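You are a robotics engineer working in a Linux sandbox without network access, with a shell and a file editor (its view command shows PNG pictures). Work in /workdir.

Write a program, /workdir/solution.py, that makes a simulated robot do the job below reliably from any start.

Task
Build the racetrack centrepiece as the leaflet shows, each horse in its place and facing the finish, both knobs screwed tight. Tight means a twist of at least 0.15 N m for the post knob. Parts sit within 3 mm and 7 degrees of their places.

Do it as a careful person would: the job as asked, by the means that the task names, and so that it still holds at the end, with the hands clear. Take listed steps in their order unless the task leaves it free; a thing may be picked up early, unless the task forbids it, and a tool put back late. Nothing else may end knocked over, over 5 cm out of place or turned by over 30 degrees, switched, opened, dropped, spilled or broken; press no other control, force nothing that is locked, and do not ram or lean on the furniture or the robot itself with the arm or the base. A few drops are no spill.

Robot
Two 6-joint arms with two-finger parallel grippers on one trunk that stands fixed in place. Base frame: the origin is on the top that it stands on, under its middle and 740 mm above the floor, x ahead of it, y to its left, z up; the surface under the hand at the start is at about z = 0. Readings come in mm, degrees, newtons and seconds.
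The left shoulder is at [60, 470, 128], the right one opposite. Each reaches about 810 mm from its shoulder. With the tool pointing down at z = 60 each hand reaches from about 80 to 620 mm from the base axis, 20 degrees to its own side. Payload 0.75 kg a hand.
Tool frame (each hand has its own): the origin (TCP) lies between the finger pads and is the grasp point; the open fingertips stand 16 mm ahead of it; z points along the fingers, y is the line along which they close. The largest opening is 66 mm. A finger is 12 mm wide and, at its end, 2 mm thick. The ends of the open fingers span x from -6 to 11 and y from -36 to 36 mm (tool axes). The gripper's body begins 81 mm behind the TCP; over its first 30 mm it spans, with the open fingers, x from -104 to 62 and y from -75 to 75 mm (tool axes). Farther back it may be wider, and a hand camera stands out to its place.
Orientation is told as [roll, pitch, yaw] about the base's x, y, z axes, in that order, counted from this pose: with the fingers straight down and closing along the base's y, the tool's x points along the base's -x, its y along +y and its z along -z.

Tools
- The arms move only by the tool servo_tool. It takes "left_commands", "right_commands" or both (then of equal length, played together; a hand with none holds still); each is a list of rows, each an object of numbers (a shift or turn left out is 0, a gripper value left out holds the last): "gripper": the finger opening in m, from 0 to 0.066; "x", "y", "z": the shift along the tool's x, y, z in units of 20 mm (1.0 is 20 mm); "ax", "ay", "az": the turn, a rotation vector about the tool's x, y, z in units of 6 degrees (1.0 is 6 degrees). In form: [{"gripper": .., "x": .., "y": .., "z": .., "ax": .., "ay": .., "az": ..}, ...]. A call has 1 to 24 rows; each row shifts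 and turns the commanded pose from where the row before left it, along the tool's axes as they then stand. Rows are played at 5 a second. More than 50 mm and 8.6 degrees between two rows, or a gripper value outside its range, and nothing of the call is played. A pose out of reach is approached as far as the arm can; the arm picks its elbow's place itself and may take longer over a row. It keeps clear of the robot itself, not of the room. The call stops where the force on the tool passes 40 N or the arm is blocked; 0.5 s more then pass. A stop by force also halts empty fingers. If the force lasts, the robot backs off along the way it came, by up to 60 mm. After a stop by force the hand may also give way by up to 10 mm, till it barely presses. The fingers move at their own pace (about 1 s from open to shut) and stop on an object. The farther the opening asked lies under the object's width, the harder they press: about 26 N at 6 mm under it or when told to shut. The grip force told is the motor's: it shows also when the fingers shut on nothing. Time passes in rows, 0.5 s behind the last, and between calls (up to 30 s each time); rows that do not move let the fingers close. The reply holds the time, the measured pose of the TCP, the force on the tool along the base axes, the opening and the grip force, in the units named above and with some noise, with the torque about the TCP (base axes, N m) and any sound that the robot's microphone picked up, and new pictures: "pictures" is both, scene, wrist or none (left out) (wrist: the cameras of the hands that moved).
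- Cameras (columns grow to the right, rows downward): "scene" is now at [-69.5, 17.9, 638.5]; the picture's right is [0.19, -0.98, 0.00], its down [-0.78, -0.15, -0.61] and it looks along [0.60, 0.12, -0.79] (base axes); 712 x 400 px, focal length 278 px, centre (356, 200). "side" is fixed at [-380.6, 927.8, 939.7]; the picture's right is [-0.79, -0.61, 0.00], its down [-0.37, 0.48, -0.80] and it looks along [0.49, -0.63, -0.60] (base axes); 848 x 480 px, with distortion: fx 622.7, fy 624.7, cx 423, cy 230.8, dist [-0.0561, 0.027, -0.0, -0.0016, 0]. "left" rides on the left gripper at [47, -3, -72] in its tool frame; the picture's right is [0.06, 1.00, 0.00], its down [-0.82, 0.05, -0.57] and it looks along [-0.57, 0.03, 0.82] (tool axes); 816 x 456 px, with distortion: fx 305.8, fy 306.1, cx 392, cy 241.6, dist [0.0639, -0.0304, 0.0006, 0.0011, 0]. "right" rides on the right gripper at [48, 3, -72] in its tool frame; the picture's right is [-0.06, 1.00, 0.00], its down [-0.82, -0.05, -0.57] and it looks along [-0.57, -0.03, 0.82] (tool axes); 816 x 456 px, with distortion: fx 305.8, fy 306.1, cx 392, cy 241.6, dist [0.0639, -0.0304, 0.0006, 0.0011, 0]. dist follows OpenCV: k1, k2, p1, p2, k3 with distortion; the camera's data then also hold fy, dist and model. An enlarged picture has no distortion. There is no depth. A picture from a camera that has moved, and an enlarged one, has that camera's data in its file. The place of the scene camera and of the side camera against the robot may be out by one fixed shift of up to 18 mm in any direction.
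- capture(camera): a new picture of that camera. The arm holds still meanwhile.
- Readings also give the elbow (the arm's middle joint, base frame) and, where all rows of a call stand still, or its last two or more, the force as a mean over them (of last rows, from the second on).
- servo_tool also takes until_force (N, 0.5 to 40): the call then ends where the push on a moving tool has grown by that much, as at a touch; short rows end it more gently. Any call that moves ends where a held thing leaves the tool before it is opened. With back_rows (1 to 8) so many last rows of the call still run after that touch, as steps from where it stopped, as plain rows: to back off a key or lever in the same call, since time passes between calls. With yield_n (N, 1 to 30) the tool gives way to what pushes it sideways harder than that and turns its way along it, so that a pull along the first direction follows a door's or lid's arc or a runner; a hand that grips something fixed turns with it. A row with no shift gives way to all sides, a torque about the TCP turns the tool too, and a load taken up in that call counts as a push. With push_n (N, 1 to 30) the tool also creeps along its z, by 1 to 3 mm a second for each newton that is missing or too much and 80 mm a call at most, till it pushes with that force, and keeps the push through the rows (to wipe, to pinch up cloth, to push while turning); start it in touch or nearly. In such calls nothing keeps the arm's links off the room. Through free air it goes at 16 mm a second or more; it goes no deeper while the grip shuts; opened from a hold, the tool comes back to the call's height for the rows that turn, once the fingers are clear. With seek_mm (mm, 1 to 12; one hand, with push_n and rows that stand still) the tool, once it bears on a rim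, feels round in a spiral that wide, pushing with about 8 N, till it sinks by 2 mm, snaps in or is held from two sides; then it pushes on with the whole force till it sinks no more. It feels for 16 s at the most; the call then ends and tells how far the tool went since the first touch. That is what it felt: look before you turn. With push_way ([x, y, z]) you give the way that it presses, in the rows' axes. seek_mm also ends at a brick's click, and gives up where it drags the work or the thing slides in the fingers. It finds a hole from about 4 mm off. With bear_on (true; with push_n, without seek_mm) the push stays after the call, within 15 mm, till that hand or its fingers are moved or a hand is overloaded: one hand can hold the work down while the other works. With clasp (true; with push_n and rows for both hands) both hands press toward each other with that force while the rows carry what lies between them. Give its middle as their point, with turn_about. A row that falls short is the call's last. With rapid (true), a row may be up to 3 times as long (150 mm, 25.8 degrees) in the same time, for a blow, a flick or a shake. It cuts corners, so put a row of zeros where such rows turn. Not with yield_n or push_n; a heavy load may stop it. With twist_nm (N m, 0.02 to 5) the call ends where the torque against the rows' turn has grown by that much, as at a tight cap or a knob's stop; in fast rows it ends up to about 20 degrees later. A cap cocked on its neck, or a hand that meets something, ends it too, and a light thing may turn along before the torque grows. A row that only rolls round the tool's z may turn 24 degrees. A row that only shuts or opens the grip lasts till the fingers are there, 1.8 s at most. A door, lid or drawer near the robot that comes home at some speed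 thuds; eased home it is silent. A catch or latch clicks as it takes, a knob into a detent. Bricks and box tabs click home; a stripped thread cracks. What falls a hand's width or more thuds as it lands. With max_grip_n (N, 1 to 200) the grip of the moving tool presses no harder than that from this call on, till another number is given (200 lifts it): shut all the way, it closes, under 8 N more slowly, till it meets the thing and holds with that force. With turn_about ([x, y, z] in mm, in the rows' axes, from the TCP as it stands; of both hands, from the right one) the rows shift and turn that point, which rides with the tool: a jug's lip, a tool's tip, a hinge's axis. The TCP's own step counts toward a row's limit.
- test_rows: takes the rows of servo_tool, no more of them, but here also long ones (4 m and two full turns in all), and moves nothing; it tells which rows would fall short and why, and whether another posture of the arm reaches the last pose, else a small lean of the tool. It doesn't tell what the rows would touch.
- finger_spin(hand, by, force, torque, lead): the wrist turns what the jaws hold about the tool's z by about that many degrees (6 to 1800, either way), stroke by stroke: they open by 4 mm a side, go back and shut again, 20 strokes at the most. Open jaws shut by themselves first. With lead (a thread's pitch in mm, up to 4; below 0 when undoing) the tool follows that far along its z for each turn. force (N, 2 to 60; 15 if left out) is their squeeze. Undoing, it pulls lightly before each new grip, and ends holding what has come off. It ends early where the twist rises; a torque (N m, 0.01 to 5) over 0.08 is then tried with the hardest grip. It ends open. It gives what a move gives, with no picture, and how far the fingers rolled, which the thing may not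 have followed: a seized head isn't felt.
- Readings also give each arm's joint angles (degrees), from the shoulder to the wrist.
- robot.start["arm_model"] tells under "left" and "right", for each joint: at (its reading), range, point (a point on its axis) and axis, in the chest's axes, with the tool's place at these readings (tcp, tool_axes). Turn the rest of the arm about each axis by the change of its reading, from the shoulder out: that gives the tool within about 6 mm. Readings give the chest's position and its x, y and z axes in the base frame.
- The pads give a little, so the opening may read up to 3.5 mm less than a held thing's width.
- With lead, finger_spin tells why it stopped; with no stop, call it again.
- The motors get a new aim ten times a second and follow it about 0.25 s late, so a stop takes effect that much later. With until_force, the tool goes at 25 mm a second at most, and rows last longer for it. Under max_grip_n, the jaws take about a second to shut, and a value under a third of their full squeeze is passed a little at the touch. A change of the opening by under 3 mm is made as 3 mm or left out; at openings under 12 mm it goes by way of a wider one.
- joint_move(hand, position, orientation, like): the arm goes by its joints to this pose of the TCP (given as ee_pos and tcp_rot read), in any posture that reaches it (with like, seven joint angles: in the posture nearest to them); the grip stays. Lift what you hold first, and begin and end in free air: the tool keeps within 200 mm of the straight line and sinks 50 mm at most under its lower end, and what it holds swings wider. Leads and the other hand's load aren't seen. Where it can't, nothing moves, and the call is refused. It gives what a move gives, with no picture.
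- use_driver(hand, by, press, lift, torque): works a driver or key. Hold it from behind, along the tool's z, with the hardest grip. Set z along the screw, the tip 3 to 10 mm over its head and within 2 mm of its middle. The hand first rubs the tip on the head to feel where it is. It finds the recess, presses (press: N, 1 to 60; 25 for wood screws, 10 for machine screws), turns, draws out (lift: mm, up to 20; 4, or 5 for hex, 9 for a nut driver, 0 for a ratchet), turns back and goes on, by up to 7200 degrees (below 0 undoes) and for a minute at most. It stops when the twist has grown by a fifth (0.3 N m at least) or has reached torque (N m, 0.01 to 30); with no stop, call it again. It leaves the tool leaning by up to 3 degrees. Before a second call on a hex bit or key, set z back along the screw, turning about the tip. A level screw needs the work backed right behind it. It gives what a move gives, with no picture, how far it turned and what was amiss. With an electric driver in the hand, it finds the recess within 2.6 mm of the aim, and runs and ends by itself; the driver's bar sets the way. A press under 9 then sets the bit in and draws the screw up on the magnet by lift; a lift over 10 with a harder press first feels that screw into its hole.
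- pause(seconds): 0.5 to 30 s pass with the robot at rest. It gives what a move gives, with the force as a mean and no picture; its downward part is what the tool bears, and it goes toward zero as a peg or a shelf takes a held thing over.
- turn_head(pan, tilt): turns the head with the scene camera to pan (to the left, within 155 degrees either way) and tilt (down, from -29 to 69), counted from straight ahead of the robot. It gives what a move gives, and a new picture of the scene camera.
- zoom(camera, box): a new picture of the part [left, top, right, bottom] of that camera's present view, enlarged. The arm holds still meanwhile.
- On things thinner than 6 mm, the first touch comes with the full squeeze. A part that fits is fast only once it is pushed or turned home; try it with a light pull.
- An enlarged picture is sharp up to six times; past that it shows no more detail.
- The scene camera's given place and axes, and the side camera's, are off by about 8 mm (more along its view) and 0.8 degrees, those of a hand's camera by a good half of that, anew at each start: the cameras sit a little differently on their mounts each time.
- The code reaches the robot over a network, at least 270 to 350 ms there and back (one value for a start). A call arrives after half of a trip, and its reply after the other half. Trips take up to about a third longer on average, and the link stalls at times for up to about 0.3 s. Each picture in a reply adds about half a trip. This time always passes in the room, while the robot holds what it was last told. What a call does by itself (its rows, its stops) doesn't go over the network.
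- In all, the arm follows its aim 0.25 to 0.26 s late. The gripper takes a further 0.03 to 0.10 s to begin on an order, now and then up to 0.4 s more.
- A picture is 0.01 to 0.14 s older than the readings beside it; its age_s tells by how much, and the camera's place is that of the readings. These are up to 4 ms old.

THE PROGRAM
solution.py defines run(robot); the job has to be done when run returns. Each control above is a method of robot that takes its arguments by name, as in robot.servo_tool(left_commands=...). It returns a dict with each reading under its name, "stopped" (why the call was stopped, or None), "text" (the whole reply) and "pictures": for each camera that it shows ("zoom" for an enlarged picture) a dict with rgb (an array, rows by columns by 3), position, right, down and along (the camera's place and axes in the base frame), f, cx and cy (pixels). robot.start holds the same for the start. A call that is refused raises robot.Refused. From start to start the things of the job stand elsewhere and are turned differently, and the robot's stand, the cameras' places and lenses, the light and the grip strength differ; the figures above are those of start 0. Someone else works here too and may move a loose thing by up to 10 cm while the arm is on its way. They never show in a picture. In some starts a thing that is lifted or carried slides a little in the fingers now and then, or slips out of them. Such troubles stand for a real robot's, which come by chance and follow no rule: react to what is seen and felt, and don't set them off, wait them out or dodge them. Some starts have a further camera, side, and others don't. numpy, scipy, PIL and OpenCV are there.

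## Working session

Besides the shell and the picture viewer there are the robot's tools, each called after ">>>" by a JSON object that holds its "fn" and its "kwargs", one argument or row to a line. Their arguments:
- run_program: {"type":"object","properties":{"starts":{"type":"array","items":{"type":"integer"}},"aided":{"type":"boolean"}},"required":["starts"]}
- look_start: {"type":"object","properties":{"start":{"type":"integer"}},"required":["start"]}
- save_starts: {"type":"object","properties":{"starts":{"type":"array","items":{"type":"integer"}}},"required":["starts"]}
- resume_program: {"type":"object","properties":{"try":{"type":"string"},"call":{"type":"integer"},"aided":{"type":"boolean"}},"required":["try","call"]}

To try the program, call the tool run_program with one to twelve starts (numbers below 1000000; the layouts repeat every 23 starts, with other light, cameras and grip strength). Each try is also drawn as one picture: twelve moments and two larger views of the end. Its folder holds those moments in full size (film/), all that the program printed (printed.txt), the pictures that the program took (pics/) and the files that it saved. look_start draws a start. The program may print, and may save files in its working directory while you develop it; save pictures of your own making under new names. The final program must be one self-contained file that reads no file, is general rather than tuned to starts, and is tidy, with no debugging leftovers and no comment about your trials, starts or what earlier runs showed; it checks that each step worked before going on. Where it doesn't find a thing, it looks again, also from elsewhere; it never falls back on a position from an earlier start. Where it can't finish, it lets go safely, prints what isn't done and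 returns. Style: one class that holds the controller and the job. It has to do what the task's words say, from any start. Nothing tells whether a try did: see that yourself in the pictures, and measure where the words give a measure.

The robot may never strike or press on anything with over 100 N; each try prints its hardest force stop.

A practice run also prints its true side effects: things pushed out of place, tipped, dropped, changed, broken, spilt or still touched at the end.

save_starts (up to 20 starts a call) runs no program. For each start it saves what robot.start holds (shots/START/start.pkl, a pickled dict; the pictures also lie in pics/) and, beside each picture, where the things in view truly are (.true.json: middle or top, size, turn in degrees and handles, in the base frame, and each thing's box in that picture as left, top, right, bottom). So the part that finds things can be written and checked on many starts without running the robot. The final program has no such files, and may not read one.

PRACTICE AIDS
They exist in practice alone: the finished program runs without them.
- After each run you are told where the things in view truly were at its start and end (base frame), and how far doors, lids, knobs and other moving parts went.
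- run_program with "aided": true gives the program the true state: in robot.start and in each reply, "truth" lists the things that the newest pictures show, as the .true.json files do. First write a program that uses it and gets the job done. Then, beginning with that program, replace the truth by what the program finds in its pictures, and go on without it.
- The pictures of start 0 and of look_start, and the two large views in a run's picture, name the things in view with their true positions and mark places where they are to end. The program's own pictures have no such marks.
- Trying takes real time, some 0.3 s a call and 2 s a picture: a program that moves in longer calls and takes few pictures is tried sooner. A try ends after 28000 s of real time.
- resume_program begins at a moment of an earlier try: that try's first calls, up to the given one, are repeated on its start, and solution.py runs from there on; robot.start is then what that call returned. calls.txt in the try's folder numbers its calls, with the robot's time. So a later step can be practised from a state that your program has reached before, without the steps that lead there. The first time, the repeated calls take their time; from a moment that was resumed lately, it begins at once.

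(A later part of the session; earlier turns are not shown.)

```bash
cd /workdir && cat src/00_head.py src/01_geom.py src/02_shapes.py
```

```text
"""Builds the racetrack centrepiece with two soft arms."""
from functools import cache
from types import SimpleNamespace as Record

import cv2
import numpy as np
from numpy.linalg import inv, norm
from scipy.optimize import least_squares
from scipy.spatial import ConvexHull
from scipy.spatial.transform import Rotation

HANDS = ("left", "right")
OTHER = {"left": "right", "right": "left"}
TOOL_DOWN = np.diag([-1.0, 1.0, -1.0])
TOOL_ON_WRIST = np.array([[0.0, 0.0, 1.0], [0.0, 1.0, 0.0], [-1.0, 0.0, 0.0]])
JOINTS = [0, 1, 3, 4, 5, 6]
WIDEST = 66.0
FINGERTIPS = 16.0

# Board frame: origin on the top face midway between the two post sockets,
# x along the track towards the finish, y towards the infield.
BOARD_HEIGHT = 18.0
PEG = 11.0
BOARD_X = (-310.0, 50.0)
BOARD_Y = (-110.0, 150.0)
TRACK_Y = 70.0
HOLES = np.array([
    (-230, 126), (-150, 126), (-70, 126), (-283, 85), (-193, 85), (-148, 85), (-58, 85),
    (-177, 53), (-143, 53), (-272, 18), (-238, 18), (-82, -17), (-48, -17), (-202, -52),
    (-168, -52), (-283, -85), (-193, -85), (-148, -85), (-58, -85), (0, 85), (0, -85)], float)
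HOLES = np.c_[HOLES, np.zeros(len(HOLES))]


class Trouble(Exception):
    """A step did not work out."""


# ---------------------------------------------------------------- rigid motions (mm, degrees)

def frame(rotation=np.eye(3), origin=(0, 0, 0)):
    rotation = np.asarray(rotation, float)
    out = np.zeros(np.broadcast_shapes(rotation.shape[:-2], np.shape(origin)[:-1]) + (4, 4))
    out[..., :3, :3] = rotation
    out[..., :3, 3] = origin
    out[..., 3, 3] = 1
    return out


def turn(axis, degrees):
    """Rotation matrices about the x (0), y (1) or z (2) axis."""
    angle = np.radians(degrees)
    i, j = (axis + 1) % 3, (axis + 2) % 3
    out = np.zeros(np.shape(angle) + (3, 3))
    out[..., axis, axis] = 1
    out[..., i, i] = out[..., j, j] = np.cos(angle)
    out[..., j, i] = np.sin(angle)
    out[..., i, j] = -np.sin(angle)
    return out


def shift(x=0.0, y=0.0, z=0.0):
    return frame(origin=(x, y, z))


def motion(step):
    """The frame for six numbers: a shift and a rotation vector."""
    step = np.asarray(step, float)
    return frame(Rotation.from_rotvec(step[..., 3:], degrees=True).as_matrix(), step[..., :3])


def amount(pose):
    """The six numbers of a frame."""
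    vector = Rotation.from_matrix(pose[..., :3, :3]).as_rotvec(degrees=True)
    return np.concatenate([pose[..., :3, 3], vector], -1)


def carry(pose, points):
    return np.asarray(points, float) @ np.swapaxes(pose[..., :3, :3], -1, -2) + (
        pose[..., None, :3, 3] if pose.ndim > 2 else pose[:3, 3])


def unit(vector):
    vector = np.asarray(vector, float)
    return vector / np.maximum(norm(vector, axis=-1, keepdims=True), 1e-12)


def angle_between(a, b):
    return np.degrees(np.arccos(np.clip(np.sum(unit(a) * unit(b), -1), -1, 1)))


def heading(vector):
    return np.degrees(np.arctan2(vector[..., 1], vector[..., 0]))


def blend(start, end, shares):
    """Frames on the straight way between two frames."""
    return start @ motion(np.outer(shares, amount(inv(start) @ end)))


# ---------------------------------------------------------------- cameras

def make_view(picture, pose):
    """A picture with its lens; pixel centres lie at whole numbers."""
    return Record(rgb=np.asarray(picture["rgb"]), pose=pose,
                  focal=np.array([picture["f"], picture.get("fy", picture["f"])], float),
                  centre=np.array([picture["cx"], picture["cy"]]) - 0.5,
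                  dist=np.array(picture.get("dist", np.zeros(5)), float))


def told_pose(picture):
    u, _, vt = np.linalg.svd(np.array([picture["right"], picture["down"], picture["along"]], float).T)
    return frame(u @ vt, picture["position"])


def project(view, points, pose=None):
    pose = view.pose if pose is None else pose
    local = (np.asarray(points, float) - pose[:3, 3]) @ pose[:3, :3]
    depth = np.maximum(local[..., 2], 1e-3)
    x, y = local[..., 0] / depth, local[..., 1] / depth
    if view.dist.any():
        k1, k2, p1, p2, k3 = view.dist
        r2 = np.minimum(x * x + y * y, 2.6)
        gain = 1 + r2 * (k1 + r2 * (k2 + r2 * k3))
        x, y = (x * gain + 2 * p1 * x * y + p2 * (r2 + 2 * x * x),
                y * gain + 2 * p2 * x * y + p1 * (r2 + 2 * y * y))
    return np.stack([x, y], -1) * view.focal + view.centre


def sight(view, pixels):
    """Unit rays through pixels, in the base frame."""
    flat = (np.asarray(pixels, float).reshape(-1, 2) - view.centre) / view.focal
    if view.dist.any():
        flat = cv2.undistortPointsIter(flat[:, None], np.eye(3), view.dist, None, None, (1, 20, 0))[:, 0]
    return unit(np.c_[flat, np.ones(len(flat))] @ view.pose[:3, :3].T)


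def onto_level(view, pixels, height):
    rays = sight(view, pixels)
    reach = (height - view.pose[2, 3]) / np.minimum(rays[:, 2], -1e-3)
    return view.pose[:3, 3] + rays * reach[:, None]


def sample(image, pixels):
    """Interpolated values of an image at pixels of any shape."""
    flat = np.asarray(pixels, np.float32).reshape(-1, 2)
    count = len(flat)
    flat = np.pad(flat, ((0, -count % 256), (0, 0))).reshape(-1, 256, 2)
    values = cv2.remap(image, flat, None, cv2.INTER_LINEAR, borderMode=cv2.BORDER_REPLICATE)
    return values.reshape((-1,) + image.shape[2:])[:count].reshape(np.shape(pixels)[:-1] + image.shape[2:])


def in_picture(view, pixels, margin=0):
    size = np.array(view.rgb.shape[1::-1])
    return np.all((pixels >= margin) & (pixels <= size - 1 - margin), -1)


def dark_spots(rgb, widest=31):
    """Centres of small dark blobs on a lighter ground."""
    value = cv2.GaussianBlur(rgb.max(2).astype(np.float32), (0, 0), 0.6)
    ground = cv2.morphologyEx(value, cv2.MORPH_CLOSE, np.ones((widest, widest), np.uint8))
    mask = (value < 0.58 * ground) & (ground > 35)
    _, _, stats, centres = cv2.connectedComponentsWithStats(mask.astype(np.uint8))
    left, top, width, height, area = stats[1:].T
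    keep = ((area > 6) & (area < widest * widest) & (area > 0.45 * width * height) & (left > 0) & (top > 0)
            & (left + width < rgb.shape[1]) & (top + height < rgb.shape[0]))
    return centres[1:][keep]

# ---------------------------------------------------------------- shapes, as unions of convex solids

def block(xs, ys, zs):
    return np.array([(x, y, z) for x in xs for y in ys for z in zs], float)


def plate(profile, half):
    return np.array([(x, y, z) for x, z in profile for y in (-half, half)], float)


def lathe(profile, x=0.0, y=0.0, sides=20):
    ring = np.radians(np.arange(sides) * 360 / sides)
    gain = 2 / (1 + np.cos(np.pi / sides))
    return np.array([(x + gain * r * np.cos(a), y + gain * r * np.sin(a), z) for r, z in profile for a in ring])


def peg(x=0.0):
    return "wood", lathe([(3, 0), (3, 1.3 - PEG), (1.7, -PEG)], x, sides=10)


def faces(points):
    """The outward planes of a convex solid."""
    planes = ConvexHull(points).equations
    return planes[np.sort(np.unique(planes.round(3) + 0.0, axis=0, return_index=True)[1])]


def bulk(points):
    """The planes of a simple solid, filled up to a common count, for collision checks."""
    planes = faces(points)
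    return planes[np.arange(10) % len(planes)]


def make_shape(*solids, coarse=None):
    """A shape from (paint, corners) pairs; coarse gives simple solids round it in place of its bounding box."""
    edges, sides, paints = [], [], []
    for paint, points in solids:
        hull = ConvexHull(points)
        for facet, neighbours in enumerate(hull.neighbors):
            for corner, other in enumerate(neighbours):
                if facet < other and hull.equations[facet, :3] @ hull.equations[other, :3] < 0.99999:
                    edges.append(points[np.delete(hull.simplices[facet], corner)])
                    sides.append(hull.equations[[facet, other]])
                    paints.append(paint)
    planes = [faces(points) for _, points in solids]
    corners = np.concatenate([points for _, points in solids])
    low, high = corners.min(0), corners.max(0)
    return Record(
        solids=[points for _, points in solids], corners=corners, middle=(low + high) / 2, radius=norm(high - low) / 2,
        edges=np.array(edges), sides=np.array(sides), paints=np.array(paints),
        planes=np.concatenate(planes), starts=np.cumsum([0] + [len(p) for p in planes[:-1]]),
        bulk=np.array([bulk(points) for points in coarse or [block(*zip(low, high))]]))


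def simple_shape(paint, *solids):
    return make_shape(*[(paint, points) for points in solids], coarse=solids)


def skin(corners, spacing=15.0):
    """Points over the faces of a solid whose eight corners are in the order of a block's."""
    points = corners.reshape(2, 2, 2, 3)
    for axis in range(3):
        near, far = np.moveaxis(points, axis, 0)
        count = int(norm(far - near, axis=-1).max() / spacing) + 2
        points = np.moveaxis(np.linspace(near, far, count), 0, axis)
    outside = np.ones(points.shape[:3], bool)
    outside[1:-1, 1:-1, 1:-1] = False
    return points[outside]


def finger_solids(opening):
    """Each finger as three tapering pieces; a section is z, its x range and its y range from the inner face's tip."""
    sections = [(FINGERTIPS, (-5.5, 7), (0, 2)), (-34, (-20, 23), (3.6, 24)), (-44, (-22, 31), (4.3, 32)),
                (-72, (-26, 33), (6.3, 33))]
    return [np.array([(s[1][i], side * (opening / 2 + s[2][j]), s[0]) for i in (0, 1) for j in (0, 1) for s in pair])
            for side in (-1, 1) for pair in zip(sections, sections[1:])]


PALM = [block((-26, 26), (-75, 75), (-112, -70)), block((-12, 12), (-12, 12), (-72, -58)),
        block((26, 62), (-16, 16), (-104, -68)), block((-104, -55), (-22, 22), (-140, -84)),
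        block((-60, 34), (-34, 34), (-160, -108)), block((-32, 32), (-34, 34), (-225, -160))]
PALM_SKIN = [skin(solid, 18) for solid in PALM]
PALM_SHAPE = simple_shape("black", *PALM[:2], *PALM[3:])


@cache
def fingers(opening):
    shape = simple_shape("black", *finger_solids(opening))
    shape.skins = [skin(solid, 12) for solid in shape.solids]
    return shape


def horse_shape(colour):
    pieces = [
        [(-39, 35.5), (-36, 38.5), (-23, 40), (-18.5, 38), (-22.5, 32.5), (-30, 31.5)],
        [(-37, 46.5), (-29.5, 41), (-27, 38), (-36, 38.5)],
        [(-22.5, 32.5), (-18.5, 38), (2, 37), (19, 31.5), (17.5, 20.5), (-13, 17), (-19, 20.5)],
        [(2, 37), (16, 46), (25, 47.5), (30, 46), (22.5, 36.5), (19, 31.5)],
        [(25, 47.5), (29.5, 52), (30, 46)],
        [(22.5, 36.5), (30, 46), (37, 37.5), (38.5, 35), (36, 31.5), (32, 32)],
        [(17.5, 27), (24.5, 25), (22.5, 20), (17.5, 20.5)], [(24.5, 25), (37, 15.5), (35.5, 12), (22.5, 20)],
        [(10, 19), (17.5, 20.5), (20, 14), (14, 15)], [(20, 14), (11, 7.5), (8.5, 11), (14, 15)],
        [(-11, 17.5), (-13, 15.5), (-19, 13), (-23.5, 15), (-18.5, 18)], [(-19, 13), (-23.5, 7), (-27, 8), (-23.5, 15)],
        [(-22, 29), (-19, 20.5), (-28, 18.5), (-30, 23.5)], [(-28, 18.5), (-35, 13), (-38, 16), (-30, 23.5)]]
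    return make_shape(*[(colour, plate(piece, 6)) for piece in pieces],
                      (colour, block((-30, 30), (-7, 7), (0, 6))), peg(-17), peg(17))


def make_kind(shape, symmetry, holds, paint):
    """A kind of part. Its frame stands on what it is plugged into; a hold is (x, z, width, depth of the tips)."""
    return Record(shape=shape, symmetry=frame(turn(2, np.arange(symmetry) * 360 / symmetry)), round=symmetry > 4,
                  holds=holds, paint=paint, foot=-shape.corners[:, 2].min())


KINDS = {colour + " horse": make_kind(horse_shape(colour), 1, [(0, 26, 12, 4)], colour)
         for colour in ("purple", "yellow", "blue", "red")}
KINDS["fence"] = make_kind(make_shape(
    ("white", block((-58, 58), (-5, 5), (24, 34))), ("white", block((-45, 45), (-2.5, 2.5), (10, 15))),
    *[("white", block((x - 4.5, x + 4.5), (-4.5, 4.5), (0, 24))) for x in (-45, 45)], peg(-45), peg(45)),
    2, [(0, 28, 10, 7)], "white")
KINDS["bush"] = make_kind(make_shape(
    ("leaves", lathe([(10.5, 16), (13.2, 20), (14.7, 26), (13.4, 32), (9, 37.4), (1, 40.3)])),
    ("white", lathe([(10.8, 0), (12.4, 16)])), peg()), 24, [(0, 26, 29, 8)], "leaves")
KINDS["podium"] = make_kind(make_shape(("black", lathe([(19, 0), (19, 20)])), peg()), 24, [(0, 11, 38, 5)], "black")
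KINDS["trophy"] = make_kind(make_shape(
    ("gold", lathe([(11, 0), (11, 6.5), (3, 10)])), ("gold", lathe([(3, 9), (3, 19)], sides=10)),
    ("gold", lathe([(4, 18), (10, 21.7), (12.5, 29.5), (13, 42)]))), 24, [(0, 34, 25.5, 6)], "gold")
KINDS["post"] = make_kind(make_shape(
    ("white", block((-8, 8), (-8, 8), (0, 84))), ("wood", block((-4, 4), (-4, 4), (-PEG, 0))),
    ("steel", lathe([(3, 84), (3, 118), (1.6, 120)], sides=10))), 4, [(0, 62, 16, 4), (0, 46, 16, 4)], "white")
KINDS["banner"] = make_kind(make_shape(("red", block((-96, 96), (-9, 9), (0, 26)))), 2,
                            [(0, 13, 18, 5), (-30, 13, 18, 5), (30, 13, 18, 5)], "red")
KINDS["knob"] = make_kind(make_shape(
    ("gold", lathe([(8, 11), (12, 13.5), (12.6, 24), (9, 29), (3, 31)])), ("gold", lathe([(8, 0), (8, 12)]))),
    24, [(0, 20, 25, 6)], "gold")

BOARD = make_shape(("wood", block(BOARD_X, BOARD_Y, (-BOARD_HEIGHT, 0))))
TRAY = make_shape(("wood", block((-100, 100), (-100, 100), (-BOARD_HEIGHT, 0))))
LEAFLET = make_shape(("white", plate([(0, 0), (3, 0), (125, 270), (122, 271)], 210) @ turn(2, 90).T),
                     coarse=[plate([(-3, 0), (190, 0), (130, 275), (119, 275)], 212) @ turn(2, 90).T])
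TABLE = simple_shape("table", block((-3000, 3000), (-3000, 3000), (-100, 0)))
# Kept clear, counted from the board: the wall behind it and the bench space of the kit beside it.
SURROUNDINGS = simple_shape(
    "table", block((-3000, 3000), (388, 600), (-20, 1500)), block((440, 900), (190, 400), (-20, 290)),
    lathe([(32, -20), (28, 175)], 487, 65, 8), lathe([(40, -20), (40, 0)], 493, -65, 8),
    lathe([(22, 0), (22, 190)], 493, -65, 8), block((570, 900), (-120, 130), (-20, 70)))
ARM_BASE = simple_shape("black", lathe([(110, 0), (110, 22)], sides=8), lathe([(72, 0), (66, 85)], sides=8),
                        lathe([(56, 0), (56, 165)], sides=8), block((-200, 0), (-70, 70), (0, 75)))
UPPER_ARM = simple_shape("black", block((-30, 330), (-42, 42), (-50, 50)))
FOREARM = simple_shape("black", block((-35, 325), (-42, 42), (-34, 34)))
POLE = simple_shape("black", lathe([(52, 0), (52, 45)], 5, 0, 8),
                    np.r_[block((-25, 35), (-30, 30), (0,)), block((-130, -30), (-50, 50), (700,))])
```

```bash
cd /workdir && cat src/03_vision.py src/10_core.py
```

```text
# ---------------------------------------------------------------- laying shapes over pictures

SCATTER = np.r_[np.zeros((1, 6)), np.random.default_rng(0).normal(size=(239, 6))]


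def enters(shape, pose, origin, targets, margin=0.0):
    """Where each ray from the origin first meets a shape, as a share of the way to its target; inf for a miss."""
    planes = shape.planes @ inv(pose)
    height = planes[:, :3] @ origin + planes[:, 3] - margin
    slope = (targets - origin) @ planes[:, :3].T
    with np.errstate(divide="ignore", invalid="ignore"):
        share = -height / slope
    first = np.maximum.reduceat(np.where(slope < 0, share, 0), shape.starts, 1)
    last = np.minimum.reduceat(np.where(slope >= 0, share, np.inf), shape.starts, 1)
    return np.where(first < last, first, np.inf).min(1)


def in_sight(origin, points, screens):
    """Which points none of the (shape, pose, margin) screens hides."""
    free = np.ones(len(points), bool)
    if len(points):
        rays = unit(points - origin)
        for shape, pose, margin in screens:
            centre = carry(pose, shape.middle) - origin
            near = free & (norm(centre - rays * np.maximum(rays @ centre, 0)[:, None], axis=1) < shape.radius + margin)
            if near.any():
                free[near] = enters(shape, pose, origin, points[near], margin) > 1
    return free


def outline(shape, pose, view, screens=(), count=320):
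    """Points on what the view shows of a shape's outline, with their outward directions."""
    camera = view.pose[:3, 3]
    facing = shape.sides @ np.r_[carry(inv(pose), camera), 1] > 0
    rim = np.flatnonzero(facing[:, 0] != facing[:, 1])
    ends = carry(pose, shape.edges[rim])
    along = ends[:, 1] - ends[:, 0]
    reach = np.cumsum(norm(np.cross(along, unit(ends[:, 0] - camera)), axis=1))
    spacing = max(reach[-1] / count, 0.8)
    marks = np.arange(spacing / 2, reach[-1], spacing)
    edge = np.searchsorted(reach, marks)
    points = ends[edge, 1] - along[edge] * ((reach[edge] - marks) / np.diff(reach, prepend=0)[edge])[:, None]
    outward = unit(np.cross(along[edge], points - camera))
    outward *= np.sign(np.sum(outward * (shape.sides[rim[edge], :, :3].sum(1) @ pose[:3, :3].T), 1))[:, None]
    keep = np.isinf(enters(shape, pose, camera, points + 0.4 * outward))
    whole = max(keep.sum(), 1)
    keep &= in_picture(view, project(view, points), 4) & (unit(points - camera) @ view.pose[:3, 2] > 0.55)
    keep[keep] = in_sight(camera, points[keep], screens)
    return Record(points=points[keep], outward=outward[keep], along=unit(along[edge][keep]),
                  paints=shape.paints[rim[edge]][keep], share=keep.sum() / whole, spacing=spacing)


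def paint_match(rgb, paints):
    return np.ones(rgb.shape[:-1])


def edge_lines(view, shape, pose, screens, reach, count):
    """Looks across a shape's outline in a view; gives the edges met, in mm outwards, and how much each counts."""
    rim = outline(shape, pose, view, screens, count)
    if len(rim.points) < 6:
        return None
    pixels = project(view, rim.points)
    along = unit(project(view, rim.points + 0.1 * rim.along) - pixels)
    across = along[:, ::-1] * (1, -1)
    scale = np.sum((project(view, rim.points + 0.1 * rim.outward) - pixels) * across, 1) / 0.1
    across, scale = across * np.sign(scale)[:, None], np.maximum(np.abs(scale), 0.05)
    half = int(min(reach * np.median(scale), 45)) + 6
    steps = np.arange(-half, half + 1.0)
    spots = pixels[:, None] + steps[:, None] * across[:, None]
    colours = sum(sample(view.rgb, spots + side * along[:, None]).astype(np.float32) for side in (-1.2, 0, 1.2)) / 3
    colours = (colours[:, :-2] + 2 * colours[:, 1:-1] + colours[:, 2:]) / 4
    jump = norm(colours[:, 2:] - colours[:, :-2], axis=2)
    before, here, after = jump[:, 1:-3], jump[:, 2:-2], jump[:, 3:-1]
    inner, outer = colours[:, :-6], colours[:, 6:]
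    contrast = here / ((inner + outer).mean(2) / 2 + 30)
    weight = ((here > before) & (here >= after)) * contrast ** 2 / (contrast ** 2 + 0.07 ** 2)
    weight *= paint_match(inner, rim.paints) * in_picture(view, spots[:, 4:-4], 2)
    place = (steps[4:-4] + 0.5 * (before - after) / np.minimum(before - 2 * here + after, -1e-6)) / scale[:, None]
    best = np.argsort(-weight, 1)[:, :6]
    rim.place, rim.weight = np.take_along_axis(place, best, 1), np.take_along_axis(weight, best, 1)
    rim.grain = np.maximum(0.4, 0.8 / scale)
    return rim


def settle(slopes, place, weight, grain, prior, reach):
    """The step, in units of its doubt, that brings the outline onto the most edges."""
    def support(steps, blur):
        gap = place - (steps @ slopes.T)[..., None]
        return weight * np.exp(-0.5 * gap ** 2 / (grain[:, None] ** 2 + blur ** 2))

    def worth(steps, blur):
        return support(steps, blur).max(-1).sum(-1) - 0.01 * len(slopes) * np.sum((steps + prior) ** 2, -1)

    trials = SCATTER[:int(np.clip(reach * 30, 8, len(SCATTER))), :slopes.shape[1]]
    trials = trials * min(1, reach / 2.5 / np.sqrt(np.mean(np.sum(slopes ** 2, 1))))
    steps = trials[np.argsort(-worth(trials, reach / 7))[:4]]
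    for blur in np.geomspace(reach / 5, 0.1, 7):
        shares = support(steps, blur)
        shares /= shares.sum(-1, keepdims=True) + 0.15
        trust = 0.15 / (grain ** 2 + blur ** 2)
        stiffness = np.einsum("kn,ni,nj->kij", shares.sum(-1) * trust, slopes, slopes) + np.eye(slopes.shape[1])
        pull = ((shares * place).sum(-1) * trust) @ slopes - prior
        steps = np.linalg.solve(stiffness, pull[..., None])[..., 0]
    best = worth(steps, 0).argmax()
    return steps[best], support(steps[best], 0.3).max(-1), inv(stiffness[best])


def fit_shape(shape, pose, looks, doubt, pivot=None, passes=3, count=260):
    """Moves a shape onto its outline in (view, screens) looks.

    doubt holds six spreads, in mm and degrees, along and about the axes of the pivot frame."""
    pivot = shift(*carry(pose, shape.middle)) if pivot is None else pivot
    doubt = np.asarray(doubt, float)
    free = doubt > 0
    reach = 2.5 * np.hypot(doubt[:3].max(), np.radians(doubt[3:].max()) * shape.radius * 0.8)
    total, found = np.zeros(6), Record(pose=pose, score=0.0, share=0.0, spread=doubt, scores=[])
    for _ in range(passes):
        rims = [edge_lines(view, shape, found.pose, screens, reach, count) for view, screens in looks]
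        seen = [rim for rim in rims if rim is not None]
        if not seen:
            return Record(pose=pose, score=0.0, share=0.0, spread=doubt, scores=[])
        points, outward, place, weight, grain = (np.concatenate([getattr(rim, name) for rim in seen])
                                                 for name in ("points", "outward", "place", "weight", "grain"))
        points, outward = carry(inv(pivot), points) - total[:3], outward @ pivot[:3, :3]
        slopes = (np.c_[outward, np.radians(np.cross(points, outward))] * doubt)[:, free]
        step, support, spread = settle(slopes, place, weight, grain, total[free] / doubt[free], reach)
        total[free] += step * doubt[free]
        found.pose, found.score = pivot @ motion(total) @ inv(pivot) @ pose, support.mean()
        found.share, found.spread = max(rim.share for rim in seen), np.zeros(6)
        found.spread[free] = np.sqrt(np.diag(spread)) * doubt[free]
        found.scores = [part.mean() for part in np.split(support, np.cumsum([len(rim.points) for rim in seen])[:-1])]
        reach = max(reach / 2.5, 1.5)
    return found



class Builder:
    """Holds the controller and the job."""

    def __init__(self, robot):
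        self.robot = robot
        self.reading = dict(robot.start)
        self.arm = {hand: self.describe_arm(hand) for hand in HANDS}
        self.board = None
        self.scene_pose = None
        self.sightings = []
        self.parts = []
        self.trays = {}
        self.bench = self.leaflet = None

    # ------------------------------------------------------------ talking to the robot

    def call(self, control, **arguments):
        reply = getattr(self.robot, control)(**arguments)
        self.reading.update(reply)
        if "the commanded pose is now the measured one" in reply["text"]:
            for hand in HANDS:
                if hand + "_commands" in arguments or arguments.get("hand") == hand:
                    self.arm[hand].command, self.arm[hand].aim = self.read_pose(hand), self.read_joints(hand)
        return reply

    def read_pose(self, hand):
        angles = Rotation.from_euler("xyz", self.reading[hand + "_tcp_rot"], degrees=True)
        return frame(angles.as_matrix() @ TOOL_DOWN, self.reading[hand + "_ee_pos"])

    def read_joints(self, hand):
        """The motors' angles; those worked out from the tool's pose are the finer ones."""
        told = np.array(self.reading[hand + "_joint angles"])[JOINTS]
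        fine = self.inverse(hand, self.read_pose(hand))
        return fine if np.all(np.abs(fine - told) < 1.0) else told

    def opening(self, hand):
        return self.reading[hand + "_gripper_width"]

    # ------------------------------------------------------------ kinematics

    def describe_arm(self, hand):
        start = self.robot.start
        model = start["arm_model"][hand]
        point, at = np.array(model["point"]), model["at"]
        upper = point[3] - point[1]
        ahead = np.cross(model["axis"][1], (0, 0, 1))
        arm = Record(
            side=np.sign(model["axis"][0][2]), shoulder=point[1] + start["chest position"],
            upper=norm(upper), fore=norm(point[5] - point[3]), hand=norm(point[5] - model["tcp"]),
            bend=np.degrees(np.arctan2(upper @ ahead, upper[2])) - at[1],
            limits=np.array(model["range"])[JOINTS].T,
            offsets=np.zeros(6), sag=np.zeros(3), aim=np.array(at)[JOINTS],
            lag=np.array([[-0.2, -1.6, -0.9, -0.25, -0.5, -0.4], [0.2, 0.4, 0.4, 0.25, 0.5, 0.4]]),
            told_mount=inv(self.read_pose(hand)) @ told_pose(start["pictures"][hand]),
            command=self.read_pose(hand), held=None)
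        arm.mount = arm.told_mount
        return arm

    def links(self, hand, joints):
        """Elbow, wrist and tool frame for joint angles (any leading shape)."""
        arm = self.arm[hand]
        q = np.moveaxis(np.asarray(joints, float), -1, 0)
        waist = turn(2, arm.side * q[0])
        elbow = arm.shoulder + (waist @ turn(1, q[1] + arm.bend))[..., 2] * arm.upper
        forearm = waist @ turn(1, q[1] + q[2] - 90)
        wrist = elbow + forearm[..., 0] * arm.fore
        tool = forearm @ turn(0, arm.side * q[3]) @ turn(1, q[4]) @ turn(0, arm.side * q[5]) @ TOOL_ON_WRIST
        return elbow, wrist, frame(tool, wrist + tool[..., 2] * arm.hand)

    def forward(self, hand, joints):
        return self.links(hand, joints)[2]

    def inverse(self, hand, pose):
        """Joint angles for tool frames, elbow up and wrist bent down; NaN out of reach."""
        arm = self.arm[hand]
        wrist = pose[..., :3, 3] - pose[..., :3, 2] * arm.hand - arm.shoulder
        span, waist = norm(wrist, axis=-1), heading(wrist)
        with np.errstate(invalid="ignore"):
            fold = np.arccos((span ** 2 - arm.upper ** 2 - arm.fore ** 2) / (2 * arm.upper * arm.fore))
            rise = np.arccos((span ** 2 + arm.upper ** 2 - arm.fore ** 2) / (2 * span * arm.upper))
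        shoulder = np.degrees(np.arccos(wrist[..., 2] / span) - rise) - arm.bend
        elbow = np.degrees(fold) + arm.bend
        forearm = turn(2, waist) @ turn(1, shoulder + elbow - 90)
        rest = np.swapaxes(forearm, -1, -2) @ pose[..., :3, :3] @ TOOL_ON_WRIST.T
        return np.stack([arm.side * waist, shoulder, elbow,
                         arm.side * np.degrees(np.arctan2(rest[..., 1, 0], -rest[..., 2, 0])),
                         np.degrees(np.arccos(np.clip(rest[..., 0, 0], -1, 1))),
                         arm.side * np.degrees(np.arctan2(rest[..., 0, 1], rest[..., 0, 2]))], -1)

    def joint_error(self, hand, joints, offsets=None, sag=None):
        """How far the links stand from the motors' readings: fixed offsets and sag under their weight."""
        arm = self.arm[hand]
        offsets, sag = (arm.offsets, arm.sag) if offsets is None else (offsets, sag)
        elbow, wrist, tool = self.links(hand, joints)
        out = unit((wrist - arm.shoulder) * (1, 1, 0))
        middle = (wrist + tool[..., :3, 3]) / 2
        error = np.broadcast_to(offsets, np.shape(joints)).copy()
        error[..., 1] += sag[0] * (np.sum((middle - arm.shoulder) * out, -1) - 450) / 450
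        error[..., 2] += sag[1] * (np.sum((middle - elbow) * out, -1) - 290) / 290
        error[..., 4] += sag[2] * np.sum(tool[..., :3, 2] * out, -1)
        return error

    def joints(self, hand):
        """The links' true angles."""
        motors = self.read_joints(hand)
        return motors + self.joint_error(hand, motors)

    def tool(self, hand):
        """The tool's true frame."""
        return self.forward(hand, self.joints(hand))

    # ------------------------------------------------------------ moving

    def rows_to(self, hand, aims, grip=None):
        """servo_tool rows that lead the commanded pose through these motor angles."""
        arm = self.arm[hand]
        rows = []
        for target in self.forward(hand, aims):
            whole = amount(inv(arm.command) @ target)
            pieces = int(max(norm(whole[:3]) / 49, norm(whole[3:]) / 8.5)) + 1
            for pose in blend(arm.command, target, np.arange(1, pieces + 1) / pieces):
                step = amount(inv(arm.command) @ pose) / (20, 20, 20, 6, 6, 6)
                rows.append(dict(zip(("x", "y", "z", "ax", "ay", "az"), map(float, step))))
                arm.command = pose
        arm.aim = np.array(aims[-1])
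        if grip is not None:
            rows[0]["gripper"] = float(np.clip(grip, 0, WIDEST)) / 1000
        return rows

    def restart_command(self, hand, joints):
        """Goes to these angles by a move that leaves the commanded pose exactly known."""
        arm = self.arm[hand]
        arm.aim = joints - self.joint_error(hand, joints)
        arm.command = self.forward(hand, arm.aim)
        angles = Rotation.from_matrix(arm.command[:3, :3] @ TOOL_DOWN).as_euler("xyz", degrees=True)
        return self.call("joint_move", hand=hand, position=arm.command[:3, 3].tolist(), orientation=angles.tolist(),
                         like=np.insert(arm.aim, 2, 0).tolist())

    def with_lag(self, hand, path):
        """Motor aims that make the links follow a path in spite of the joints' friction."""
        arm = self.arm[hand]
        path = np.asarray(path, float)
        wanted = path - self.joint_error(hand, path - arm.offsets)
        stands, aim, aims = self.read_joints(hand), arm.aim, []
        for angles in wanted:
            moves = np.abs(angles - stands) > 0.03
            aim = np.where(moves, angles + np.where(angles > stands, arm.lag[1], arm.lag[0]), aim)
            stands = np.where(moves, angles, stands)
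            aims.append(aim)
        return np.array(aims)

    def follow(self, hand, path, grip=None, rest=0, picture=False, **options):
        """Plays a path of true joint angles, one a row."""
        rows = self.rows_to(hand, self.with_lag(hand, path), grip) + [{}] * rest
        while rows:
            batch, rows = rows[:24], rows[24:]
            extra = {"pictures": "wrist"} if picture and not rows else {}
            reply = self.call("servo_tool", **{hand + "_commands": batch}, **options, **extra)
            if reply["stopped"]:
                break
        return reply

    def pace(self, hand, waypoints, speed=40.0, spin=8.0):
        """Cuts a path of joint angles into rows of at most speed mm and spin degrees, easing in and out."""
        waypoints = np.asarray(waypoints, float)
        fine = np.concatenate([np.linspace(a, b, 12, endpoint=False) for a, b in zip(waypoints, waypoints[1:])]
                              + [waypoints[-1:]])
        poses = self.forward(hand, fine)
        steps = amount(inv(poses[:-1]) @ poses[1:])
        cost = np.max([norm(steps[:, :3], axis=1) / speed, norm(steps[:, 3:], axis=1) / spin,
                       np.abs(np.diff(fine, axis=0)).max(1) / (1.8 * spin)], 0)
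        done = np.r_[0, np.cumsum(cost + 1e-9)]
        if done[-1] > 2:
            marks = np.r_[np.linspace(0.5, done[-1] - 0.6, int(np.ceil(done[-1] - 1.1)) + 1), done[-1] - 0.12, done[-1]]
        else:
            marks = np.linspace(0, done[-1], int(np.ceil(done[-1])) + 1)[1:]
        return np.stack([np.interp(marks, done, column) for column in fine.T], -1)

    def swing(self, hand, *waypoints, speed=40.0, spin=8.0, **options):
        """Moves by the joints through waypoints."""
        return self.follow(hand, self.pace(hand, [self.joints(hand), *waypoints], speed, spin), **options)

    def line(self, hand, start, end):
        """Joint angles along the tool's straight way between two frames."""
        step = amount(inv(start) @ end)
        count = int(max(norm(step[:3]) / 15, norm(step[3:]) / 8)) + 1
        return self.inverse(hand, blend(start, end, np.arange(1, count + 1) / count))

    def glide(self, hand, pose, speed=12.0, spin=4.0, **options):
        """Moves the tool straight to a frame."""
        path = self.line(hand, self.tool(hand), pose)
        if np.isnan(path).any():
            raise Trouble(f"the {hand} arm does not reach")
        return self.swing(hand, *path, speed=speed, spin=spin, **options)

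    def learn_lag(self, hand, before):
        """Notes how far each joint that was driven in free air has stayed behind its aim."""
        arm = self.arm[hand]
        now = self.read_joints(hand)
        behind, driven = arm.aim - now, arm.aim - before.aim
        for joint in np.flatnonzero(np.abs(driven) > 0.02):
            way = int(driven[joint] > 0)
            moved = (now - before.motors)[joint] * np.sign(driven[joint]) > 0.06
            if moved or (behind[joint] - arm.lag[way, joint]) * driven[joint] > 0:
                arm.lag[way, joint] += 0.7 * (behind[joint] - arm.lag[way, joint])
        arm.lag[1] = np.maximum(arm.lag[1], arm.lag[0] + 0.1)

    def posture(self, hand):
        return Record(aim=self.arm[hand].aim, motors=self.read_joints(hand))

    def grip(self, hand, width, **options):
        return self.call("servo_tool", **{hand + "_commands": [{"gripper": float(np.clip(width, 0, WIDEST)) / 1000}]},
                         **options)
```

```bash
cd /workdir && cat src/20_calib.py src/30_plan.py
```

```text
    # ------------------------------------------------------------ finding the board and calibrating on it

    def scene_view(self, reply, key):
        picture = reply["pictures"][key]
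        return make_view(picture, told_pose(picture) if self.scene_pose is None else self.scene_pose)

    def scene_zoom(self, points, margin=1.15):
        """An enlarged scene picture that holds these points."""
        pixels = project(self.overview, points)
        size = np.array(self.overview.rgb.shape[1::-1])
        half = np.clip((np.ptp(pixels, axis=0) * margin / size).max(), 1 / 6, 1) * size / 2
        middle = np.clip((pixels.min(0) + pixels.max(0)) / 2, half, size - half)
        box = np.r_[np.floor(middle - half), np.ceil(middle + half)].clip(0, np.r_[size, size])
        return self.scene_view(self.call("zoom", camera="scene", box=[int(edge) for edge in box]), "zoom")

    def wrist_view(self, hand, reply=None):
        reply = reply if reply and hand in reply.get("pictures", {}) else self.call("capture", camera=hand)
        return make_view(reply["pictures"][hand], self.tool(hand) @ self.arm[hand].mount)

    def rough_board(self, view):
        """Lays the two green strips of the board over a whole scene picture."""
        red, green, blue = np.moveaxis(view.rgb.astype(np.float32), -1, 0)
        grass = cv2.GaussianBlur(((green - np.maximum(red, blue)) > 0.1 * (green + 20)).astype(np.float32), (0, 0), 1.2)
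        x, y = (grid.ravel() for grid in np.meshgrid(np.arange(BOARD_X[0] - 30, BOARD_X[1] + 30, 14),
                                                     np.arange(BOARD_Y[0] - 30, BOARD_Y[1] + 30, 10)))
        strips = ((x > BOARD_X[0]) & (x < BOARD_X[1]) & (y > BOARD_Y[0]) & (y < BOARD_Y[1]) & (np.abs(y) > TRACK_Y))
        spots = onto_level(view, np.argwhere(grass > 0.8)[:, ::-1], BOARD_HEIGHT) if (grass > 0.8).any() else []
        if len(spots) < 50:
            return None
        middle = (np.mean(BOARD_X), np.mean(BOARD_Y), 0)
        best = np.r_[np.median(spots, 0)[:2], 0]
        for reach, step, swing, swing_step in ((120, 20, 180, 12), (24, 6, 12, 3), (6, 2, 3, 1)):
            shifts = np.arange(-reach, reach + 1, step)
            trials = best + np.stack(np.meshgrid(shifts, shifts, np.arange(-swing, swing + 1, swing_step)), -1).reshape(-1, 3)
            poses = frame(turn(2, trials[:, 2]), np.c_[trials[:, :2], np.full(len(trials), BOARD_HEIGHT)]) @ shift(*np.negative(middle))
            scores = np.concatenate([sample(grass, project(view, carry(part, np.c_[x, y, 0 * x]))) @ (2.0 * strips - 1)
                                     for part in np.array_split(poses, 20)])
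            best = trials[scores.argmax()]
        return poses[scores.argmax()] if scores.max() > 0.4 * strips.sum() else None

    def camera_by_holes(self, view, slack, widest=31):
        """The camera's frame in the board's, from the holes in its picture; slack is the prediction's doubt in mm."""
        spots = dark_spots(view.rgb, widest)
        holes = carry(self.board, HOLES)
        if len(spots) < 6:
            return None
        seen = onto_level(view, spots, self.board[2, 3])[:, :2]
        spot, hole = np.nonzero(norm(seen[:, None] - holes[:, :2], axis=2) < slack)
        best = (0, None)
        for angle in np.linspace(-1, 1, 5) * slack / 8:
            for scale in 1 + np.linspace(-1, 1, 5) * slack / 450:
                laid = (holes[None, :, :2] - holes[hole, None, :2]) @ turn(2, angle)[:2, :2].T * scale + seen[spot, None]
                gaps = norm(laid[:, :, None] - seen, axis=3)
                scores = np.maximum(0, 1 - gaps.min(2) / 8).sum(1)
                if len(scores) and scores.max() > best[0]:
                    best = (scores.max(), gaps[scores.argmax()])
        if best[1] is None:
            return None
        gaps, limit, step = best[1], 7, np.zeros(6)
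        for limit_after in (8, 4, 2, 1.2, 1.0):
            found = gaps.min(1) < limit
            if found.sum() < 5:
                return None
            points, pixels = holes[found], spots[gaps.argmin(1)[found]]
            result = least_squares(lambda s: (project(view, points, view.pose @ motion(s)) - pixels).ravel(),
                                   step, loss="soft_l1", f_scale=0.3)
            step = result.x
            gaps, limit = norm(project(view, holes, view.pose @ motion(step))[:, None] - spots, axis=2), limit_after
        found = gaps.min(1) < limit
        if found.sum() < 8 or np.linalg.svd(holes[found] - holes[found].mean(0))[1][1] < 60:
            return None
        return Record(pose=inv(self.board) @ view.pose @ motion(step), doubt=0.3 ** 2 * inv(result.jac.T @ result.jac))

    def find_board(self):
        """Turns the head to the board and ties the scene camera to it."""
        for pan, tilt in ((None, None), (0, 55), (25, 55), (-25, 55), (0, 40), (0, 68)):
            self.scene_pose = None
            reply = self.call("capture", camera="scene") if pan is None else self.call("turn_head", pan=pan, tilt=tilt)
            view = self.scene_view(reply, "scene")
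            self.board = self.rough_board(view)
            if self.board is None:
                continue
            towards = carry(self.board, (-140, -40, 0)) - view.pose[:3, 3]
            self.overview = self.scene_view(self.call("turn_head", pan=float(heading(towards)), tilt=58.0), "scene")
            corners = [(x, y, 0) for x in BOARD_X for y in BOARD_Y]
            camera = self.camera_by_holes(self.scene_zoom(carry(self.board, corners), 1.05), 40, 21)
            if camera is not None:
                self.scene_on_board = camera.pose
                self.overview.pose = self.scene_pose = self.board @ self.scene_on_board
                return
        raise Trouble("the board was not found")

    def solve_calibration(self):
        """Fits joint offsets, sag, camera mounts and the board's place to all sightings of the board."""
        first = self.board
        doubt = np.r_[8, 8, 8, 1, np.tile([1, 1.2, 1.5, 4, 4, 4, 4, 4, 7, 0.4, 0.4, 0.4, 0.5, 0.5, 0.5], 2)]
        doubt[:4] = (40, 40, 0.7, 5)
        groups = {hand: [np.array(column) for column in zip(*[s[1:] for s in self.sightings if s[0] == hand])]
                  for hand in HANDS}

        def unpack(values):
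            board = shift(z=BOARD_HEIGHT - first[2, 3]) @ first @ motion(np.r_[values[:3], 0, 0, values[3]])
            return board, dict(zip(HANDS, values[4:].reshape(2, -1)))

        def misfit(values):
            board, arms = unpack(values)
            out = [values / doubt]
            for hand, own in arms.items():
                if groups[hand]:
                    motors, cameras, weights = groups[hand]
                    tools = self.forward(hand, motors + self.joint_error(hand, motors, own[:6], own[12:]))
                    gap = amount(inv(tools @ self.arm[hand].told_mount @ motion(own[6:12])) @ board @ cameras)
                    out.append((weights @ gap[..., None]).ravel())
            return np.concatenate(out)

        result = least_squares(misfit, np.zeros(len(doubt)), loss="soft_l1", f_scale=2.0, x_scale=doubt)
        self.board, arms = unpack(result.x)
        for hand, own in arms.items():
            arm = self.arm[hand]
            arm.offsets, arm.mount, arm.sag = own[:6], arm.told_mount @ motion(own[6:12]), own[12:]
        self.overview.pose = self.scene_pose = self.board @ self.scene_on_board
        return result

    def tool_frame(self, hand, point, lean=0.0, bearing=0.0, roll=0.0):
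        """A tool frame at a point; the fingers lean towards a bearing counted from the arm's own line."""
        along = heading(np.asarray(point, float) - self.arm[hand].shoulder)
        return frame(turn(2, along + bearing) @ turn(1, -lean) @ turn(2, roll - bearing) @ TOOL_DOWN, point)

    def parked(self, hand):
        arm = self.arm[hand]
        return self.inverse(hand, self.tool_frame(hand, arm.shoulder * (1, 1, 0) + (270, 0, 300), 10))

    def park(self, hand):
        """Takes a hand out of the other's way and out of the scene camera's."""
        if np.abs(self.joints(hand) - self.parked(hand)).max() > 10:
            self.travel(hand, self.parked(hand))

    def wake(self, hand):
        """Draws the arm in from wherever it starts."""
        parked = self.parked(hand)
        self.swing(hand, np.r_[self.joints(hand)[0], parked[1:]], parked, grip=WIDEST)
        self.restart_command(hand, parked)

    def calibrate(self, hand):
        """Looks at the board from a spread of postures, near and far."""
        arm = self.arm[hand]
        foot, side = arm.shoulder * (1, 1, 0), arm.side
        middle = carry(self.board, (-130, 0, 0))
        full, bearing = norm((middle - foot)[:2]), heading(middle - foot)
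        poses = []
        for short, aside, height, lean, way, roll in (
                (100, 0, 230, 0, 0, 0), (60, 0, 150, 20, 0, 50), (10, -4, 130, 25, 40, 110), (40, 5, 140, 25, 90, 20),
                (170, 3, 170, 0, 0, -20), (30, -5, 130, 25, -80, -60), (0, 0, 140, 30, -20, -120), (130, 0, 190, 25, 0, 0)):
            span = min(full - short, 525 + 160 * np.sin(np.radians(lean)) * np.cos(np.radians(way)))
            point = foot + turn(2, bearing + aside) @ (span, 0, height)
            poses.append(self.tool_frame(hand, point, lean, way * side, roll * side))
        for aside, span in ((-30, 280), (35, 400), (70, 330)):
            point = foot + turn(2, bearing + aside * side) @ (span, 0, 270)
            way = heading(middle - point) - heading(point - foot)
            lean = np.degrees(np.arctan2(norm((middle - point)[:2]) + 50, 330)) - 22
            poses.append(self.tool_frame(hand, point, lean, way, way))
        for joints in self.inverse(hand, np.array(poses)):
            if np.isnan(joints).any() or joints[4] < 22:
                continue
            reply = self.swing(hand, joints, rest=1, picture=True)
            seen = sum(s[0] == hand for s in self.sightings)
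            camera = self.camera_by_holes(self.wrist_view(hand, reply), 50 if seen < 2 else 25)
            if camera is not None:
                wobble = np.diag(np.square([0.5, 0.5, 0.5, 0.1, 0.1, 0.1]))
                weights = inv(np.linalg.cholesky(camera.doubt + wobble))
                self.sightings.append((hand, self.read_joints(hand), camera.pose, weights))
                self.solve_calibration()
        self.swing(hand, self.parked(hand))

    # ------------------------------------------------------------ keeping clear

    def arm_shapes(self, hand):
        """The arm as it stands, as (shape, pose) pairs."""
        arm = self.arm[hand]
        elbow, wrist, tool = self.links(hand, self.joints(hand))
        shapes = [(PALM_SHAPE, tool), (fingers(round(self.opening(hand))), tool)]
        for start, end, shape in ((arm.shoulder, elbow, UPPER_ARM), (elbow, wrist, FOREARM)):
            x, y = unit(end - start), unit(np.cross((0, 0, 1), wrist - arm.shoulder))
            shapes.append((shape, frame(np.c_[x, y, np.cross(x, y)], start)))
        return shapes

    def floors(self):
        return [(TABLE, np.eye(4)), (BOARD, self.board)] + [(TRAY, tray) for tray in self.trays.values()]

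    def fixtures(self):
        return ([(LEAFLET, self.leaflet), (POLE, np.eye(4))]
                + [(ARM_BASE, shift(*self.arm[hand].shoulder[:2])) for hand in HANDS])

    def lying_about(self, without=()):
        return [(part.kind.shape, part.pose) for part in self.parts
                if part.pose is not None and not any(part is other for other in without)]

    def world(self, hand, without=(), other_parked=False):
        """The planes of all that this hand has to keep clear of."""
        def planes(shapes):
            return np.concatenate([shape.bulk @ inv(pose) for shape, pose in shapes])

        loose = self.lying_about(without) + [(SURROUNDINGS, self.bench)]
        other = [] if other_parked else self.arm_shapes(OTHER[hand])
        return Record(floors=planes(self.floors()), things=planes(loose + self.fixtures() + other),
                      by_links=planes(loose + self.fixtures()[:2] + other))

    @staticmethod
    def gaps(solids, poses, groups, most=60.0):
        """For each pose, the least distance from groups of points that ride with it to any of the solids."""
        least = np.full(len(poses), most)
        for points in groups:
            middle = (points.min(0) + points.max(0)) / 2
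            rough = (solids[..., :3] @ carry(poses, middle[None])[:, 0].T + solids[..., 3:]).max(1).T
            pose, solid = np.nonzero(rough - norm(points - middle, axis=1).max() < least[:, None])
            planes = (solids[solid] @ poses[pose]).astype(np.float32)
            spots = np.c_[points, np.ones(len(points))].astype(np.float32).T
            heights = (planes.reshape(-1, 4) @ spots).reshape(len(pose), solids.shape[1], len(points))
            np.minimum.at(least, pose, heights.max(1).min(1))
        return least

    def clearances(self, hand, world, joints, opening, load=None):
        """Columns: fingers to floors, fingers to things, palm and links to floors, to things, to the arm itself."""
        arm = self.arm[hand]
        elbow, wrist, tool = self.links(hand, joints)
        tips = fingers(round(opening)).skins + ([] if load is None else [load])
        balls = np.linspace(np.broadcast_to(arm.shoulder, elbow.shape), elbow, 7)[2:], np.linspace(elbow, wrist, 7)[1:]
        links = (np.concatenate(balls) @ world.by_links[..., :3].reshape(-1, 3).T + world.by_links[..., 3].ravel())
        links = links.reshape(links.shape[:2] + world.by_links.shape[:2]).max(3).min((0, 2)) - 38
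        corners = carry(tool, np.concatenate([PALM[0], PALM[2], PALM[3]]))
        own = []
        for start, end, radius in ((arm.shoulder, elbow, 36), (elbow, wrist, 24)):
            start, axis = np.broadcast_to(start, end.shape)[:, None], (end - start)[:, None]
            share = np.clip(np.sum((corners - start) * axis, -1) / np.sum(axis * axis, -1), 0, 1)
            own.append(norm(corners - start - share[..., None] * axis, axis=-1).min(1) - radius)
        return np.stack([self.gaps(world.floors, tool, tips, 80.0), self.gaps(world.things, tool, tips),
                         self.gaps(world.floors, tool, PALM_SKIN),
                         np.minimum(self.gaps(world.things, tool, PALM_SKIN), links), np.min(own, 0)], 1)

    def strain(self, hand, joints):
        """How awkward a posture is; inf where the arm cannot be trusted to take it."""
        arm = self.arm[hand]
        joints = np.asarray(joints, float)
        motors = joints - arm.offsets
        fold = motors[..., 2] - arm.bend
        low, high = arm.limits + [[25], [-25]] * np.array([1, 0.2, 0.3, 3.2, 0.1, 0.2])
        with np.errstate(invalid="ignore"):
            fine = np.all((motors > low) & (motors < high), -1) & (motors[..., 4] > 20) & (fold > 17)
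        cost = ((np.maximum(45 - fold, 0) / 20) ** 2 + (np.maximum(np.abs(motors[..., 4] - 75) - 30, 0) / 20) ** 2
                + (motors[..., 3] / 75) ** 2 + (motors[..., 5] / 220) ** 2 + (np.maximum(fold - 140, 0) / 20) ** 2)
        return np.where(fine, cost, np.inf)

    def raised(self, hand, joints, height):
        """The posture with the tool that much higher, drawn in as far as the arm needs."""
        arm = self.arm[hand]
        pose = shift(z=height) @ self.forward(hand, joints)
        wrist = pose[:3, 3] - pose[:3, 2] * arm.hand - arm.shoulder
        longest = max(580, norm(wrist - (0, 0, height)))
        excess = max(norm(wrist[:2]) - np.sqrt(max(longest ** 2 - wrist[2] ** 2, 0)), 0)
        return self.inverse(hand, shift(*(-excess * unit(wrist[:2]))) @ pose)

    def route(self, hand, goal, world, opening, load=None):
        """Waypoints of joint angles that lead to the goal with room to spare, or None."""
        start = self.joints(hand)
        ends = self.clearances(hand, world, np.array([start, goal]), opening, load)
        places = self.forward(hand, np.array([start, goal]))[:, :3, 3]
        scale = np.array([9, 8, 6, 2.5, 3, 1.5])
        known = {}

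        def leg_room(a, b):
            key = a.tobytes() + b.tobytes()
            if key not in known:
                steps = np.linspace(a, b, int(norm((b - a) * scale) / 22) + 2)
                away = norm(self.forward(hand, steps)[:, None, :3, 3] - places, axis=2)
                eased = np.minimum(ends - 2, 0.7 * ends)[None] + 0.22 * np.maximum(away - 25, 0)[..., None]
                needed = np.minimum(eased.min(1), (65, 28, 55, 28, 6))
                known[key] = (self.clearances(hand, world, steps, opening, load) - needed).min()
            return known[key]

        def options(joints):
            raised = [self.raised(hand, joints, height) for height in (35, 70, 120, 190, 270)]
            return [[]] + [[q] for q in raised if np.isfinite(self.strain(hand, q))]

        middles = [[]]
        for waist, roll in ((start, start), (goal, goal), ((start + goal) / 2,) * 2, (start, goal), (goal, start)):
            for reach, height in ((330, 260), (330, 380), (460, 300)):
                middle = self.inverse(hand, self.tool_frame(hand, self.arm[hand].shoulder * (1, 1, 0) + (reach, 0, height), 15))
                middles.append([np.r_[waist[0], middle[1:5], roll[5]]])
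        paths = [[start, *a, *m, *b, goal] for a in options(start) for m in middles for b in options(goal)]
        paths.sort(key=lambda path: norm(np.diff(path, axis=0) * scale, axis=1).sum() + 20 * len(path))
        for spare in (0, -5, -12):
            for path in paths:
                if all(leg_room(a, b) > spare for a, b in zip(path, path[1:])):
                    return path[1:]
        return None

    def travel(self, hand, goal, opening=None, **options):
        """Takes the hand, with what it holds, through free air to a posture."""
        held = self.arm[hand].held
        width = max(self.opening(hand), opening or 0)
        load = None if held is None else carry(held.in_hand, held.part.kind.shape.corners)
        path = self.route(hand, goal, self.world(hand, [held.part] if held else []), width, load)
        if path is None:
            raise Trouble(f"no free way for the {hand} arm")
        reply = self.swing(hand, *path, grip=opening, **options)
        if reply["stopped"]:
            raise Trouble(f"the {hand} arm was stopped on its way")
        return reply

    def viewpoints(self, hand, point, distance, slants=(0, 25, 50)):
        """Safe postures whose hand camera sees a point clear of the fingers, the handiest first, with their rays."""
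        arm = self.arm[hand]
        bearing, slant, roll = (grid.ravel() for grid in np.meshgrid(np.arange(0, 360, 30), slants, np.arange(0, 360, 45)))
        rays = turn(2, bearing) @ turn(1, -slant) @ turn(2, roll) @ TOOL_DOWN
        cameras = frame(rays @ turn(1, 18), point - distance * rays[..., 2])
        joints = self.inverse(hand, cameras @ shift(*-arm.mount[:3, 3]))
        cost = self.strain(hand, joints) + slant / 50
        order = np.argsort(cost)[:np.isfinite(cost).sum()]
        if len(order):
            room = self.clearances(hand, self.world(hand, other_parked=True), joints[order], WIDEST)
            order = order[np.all(room > (30, 25, 30, 25, 10), 1)]
        return joints[order], rays[order, :, 2]
```

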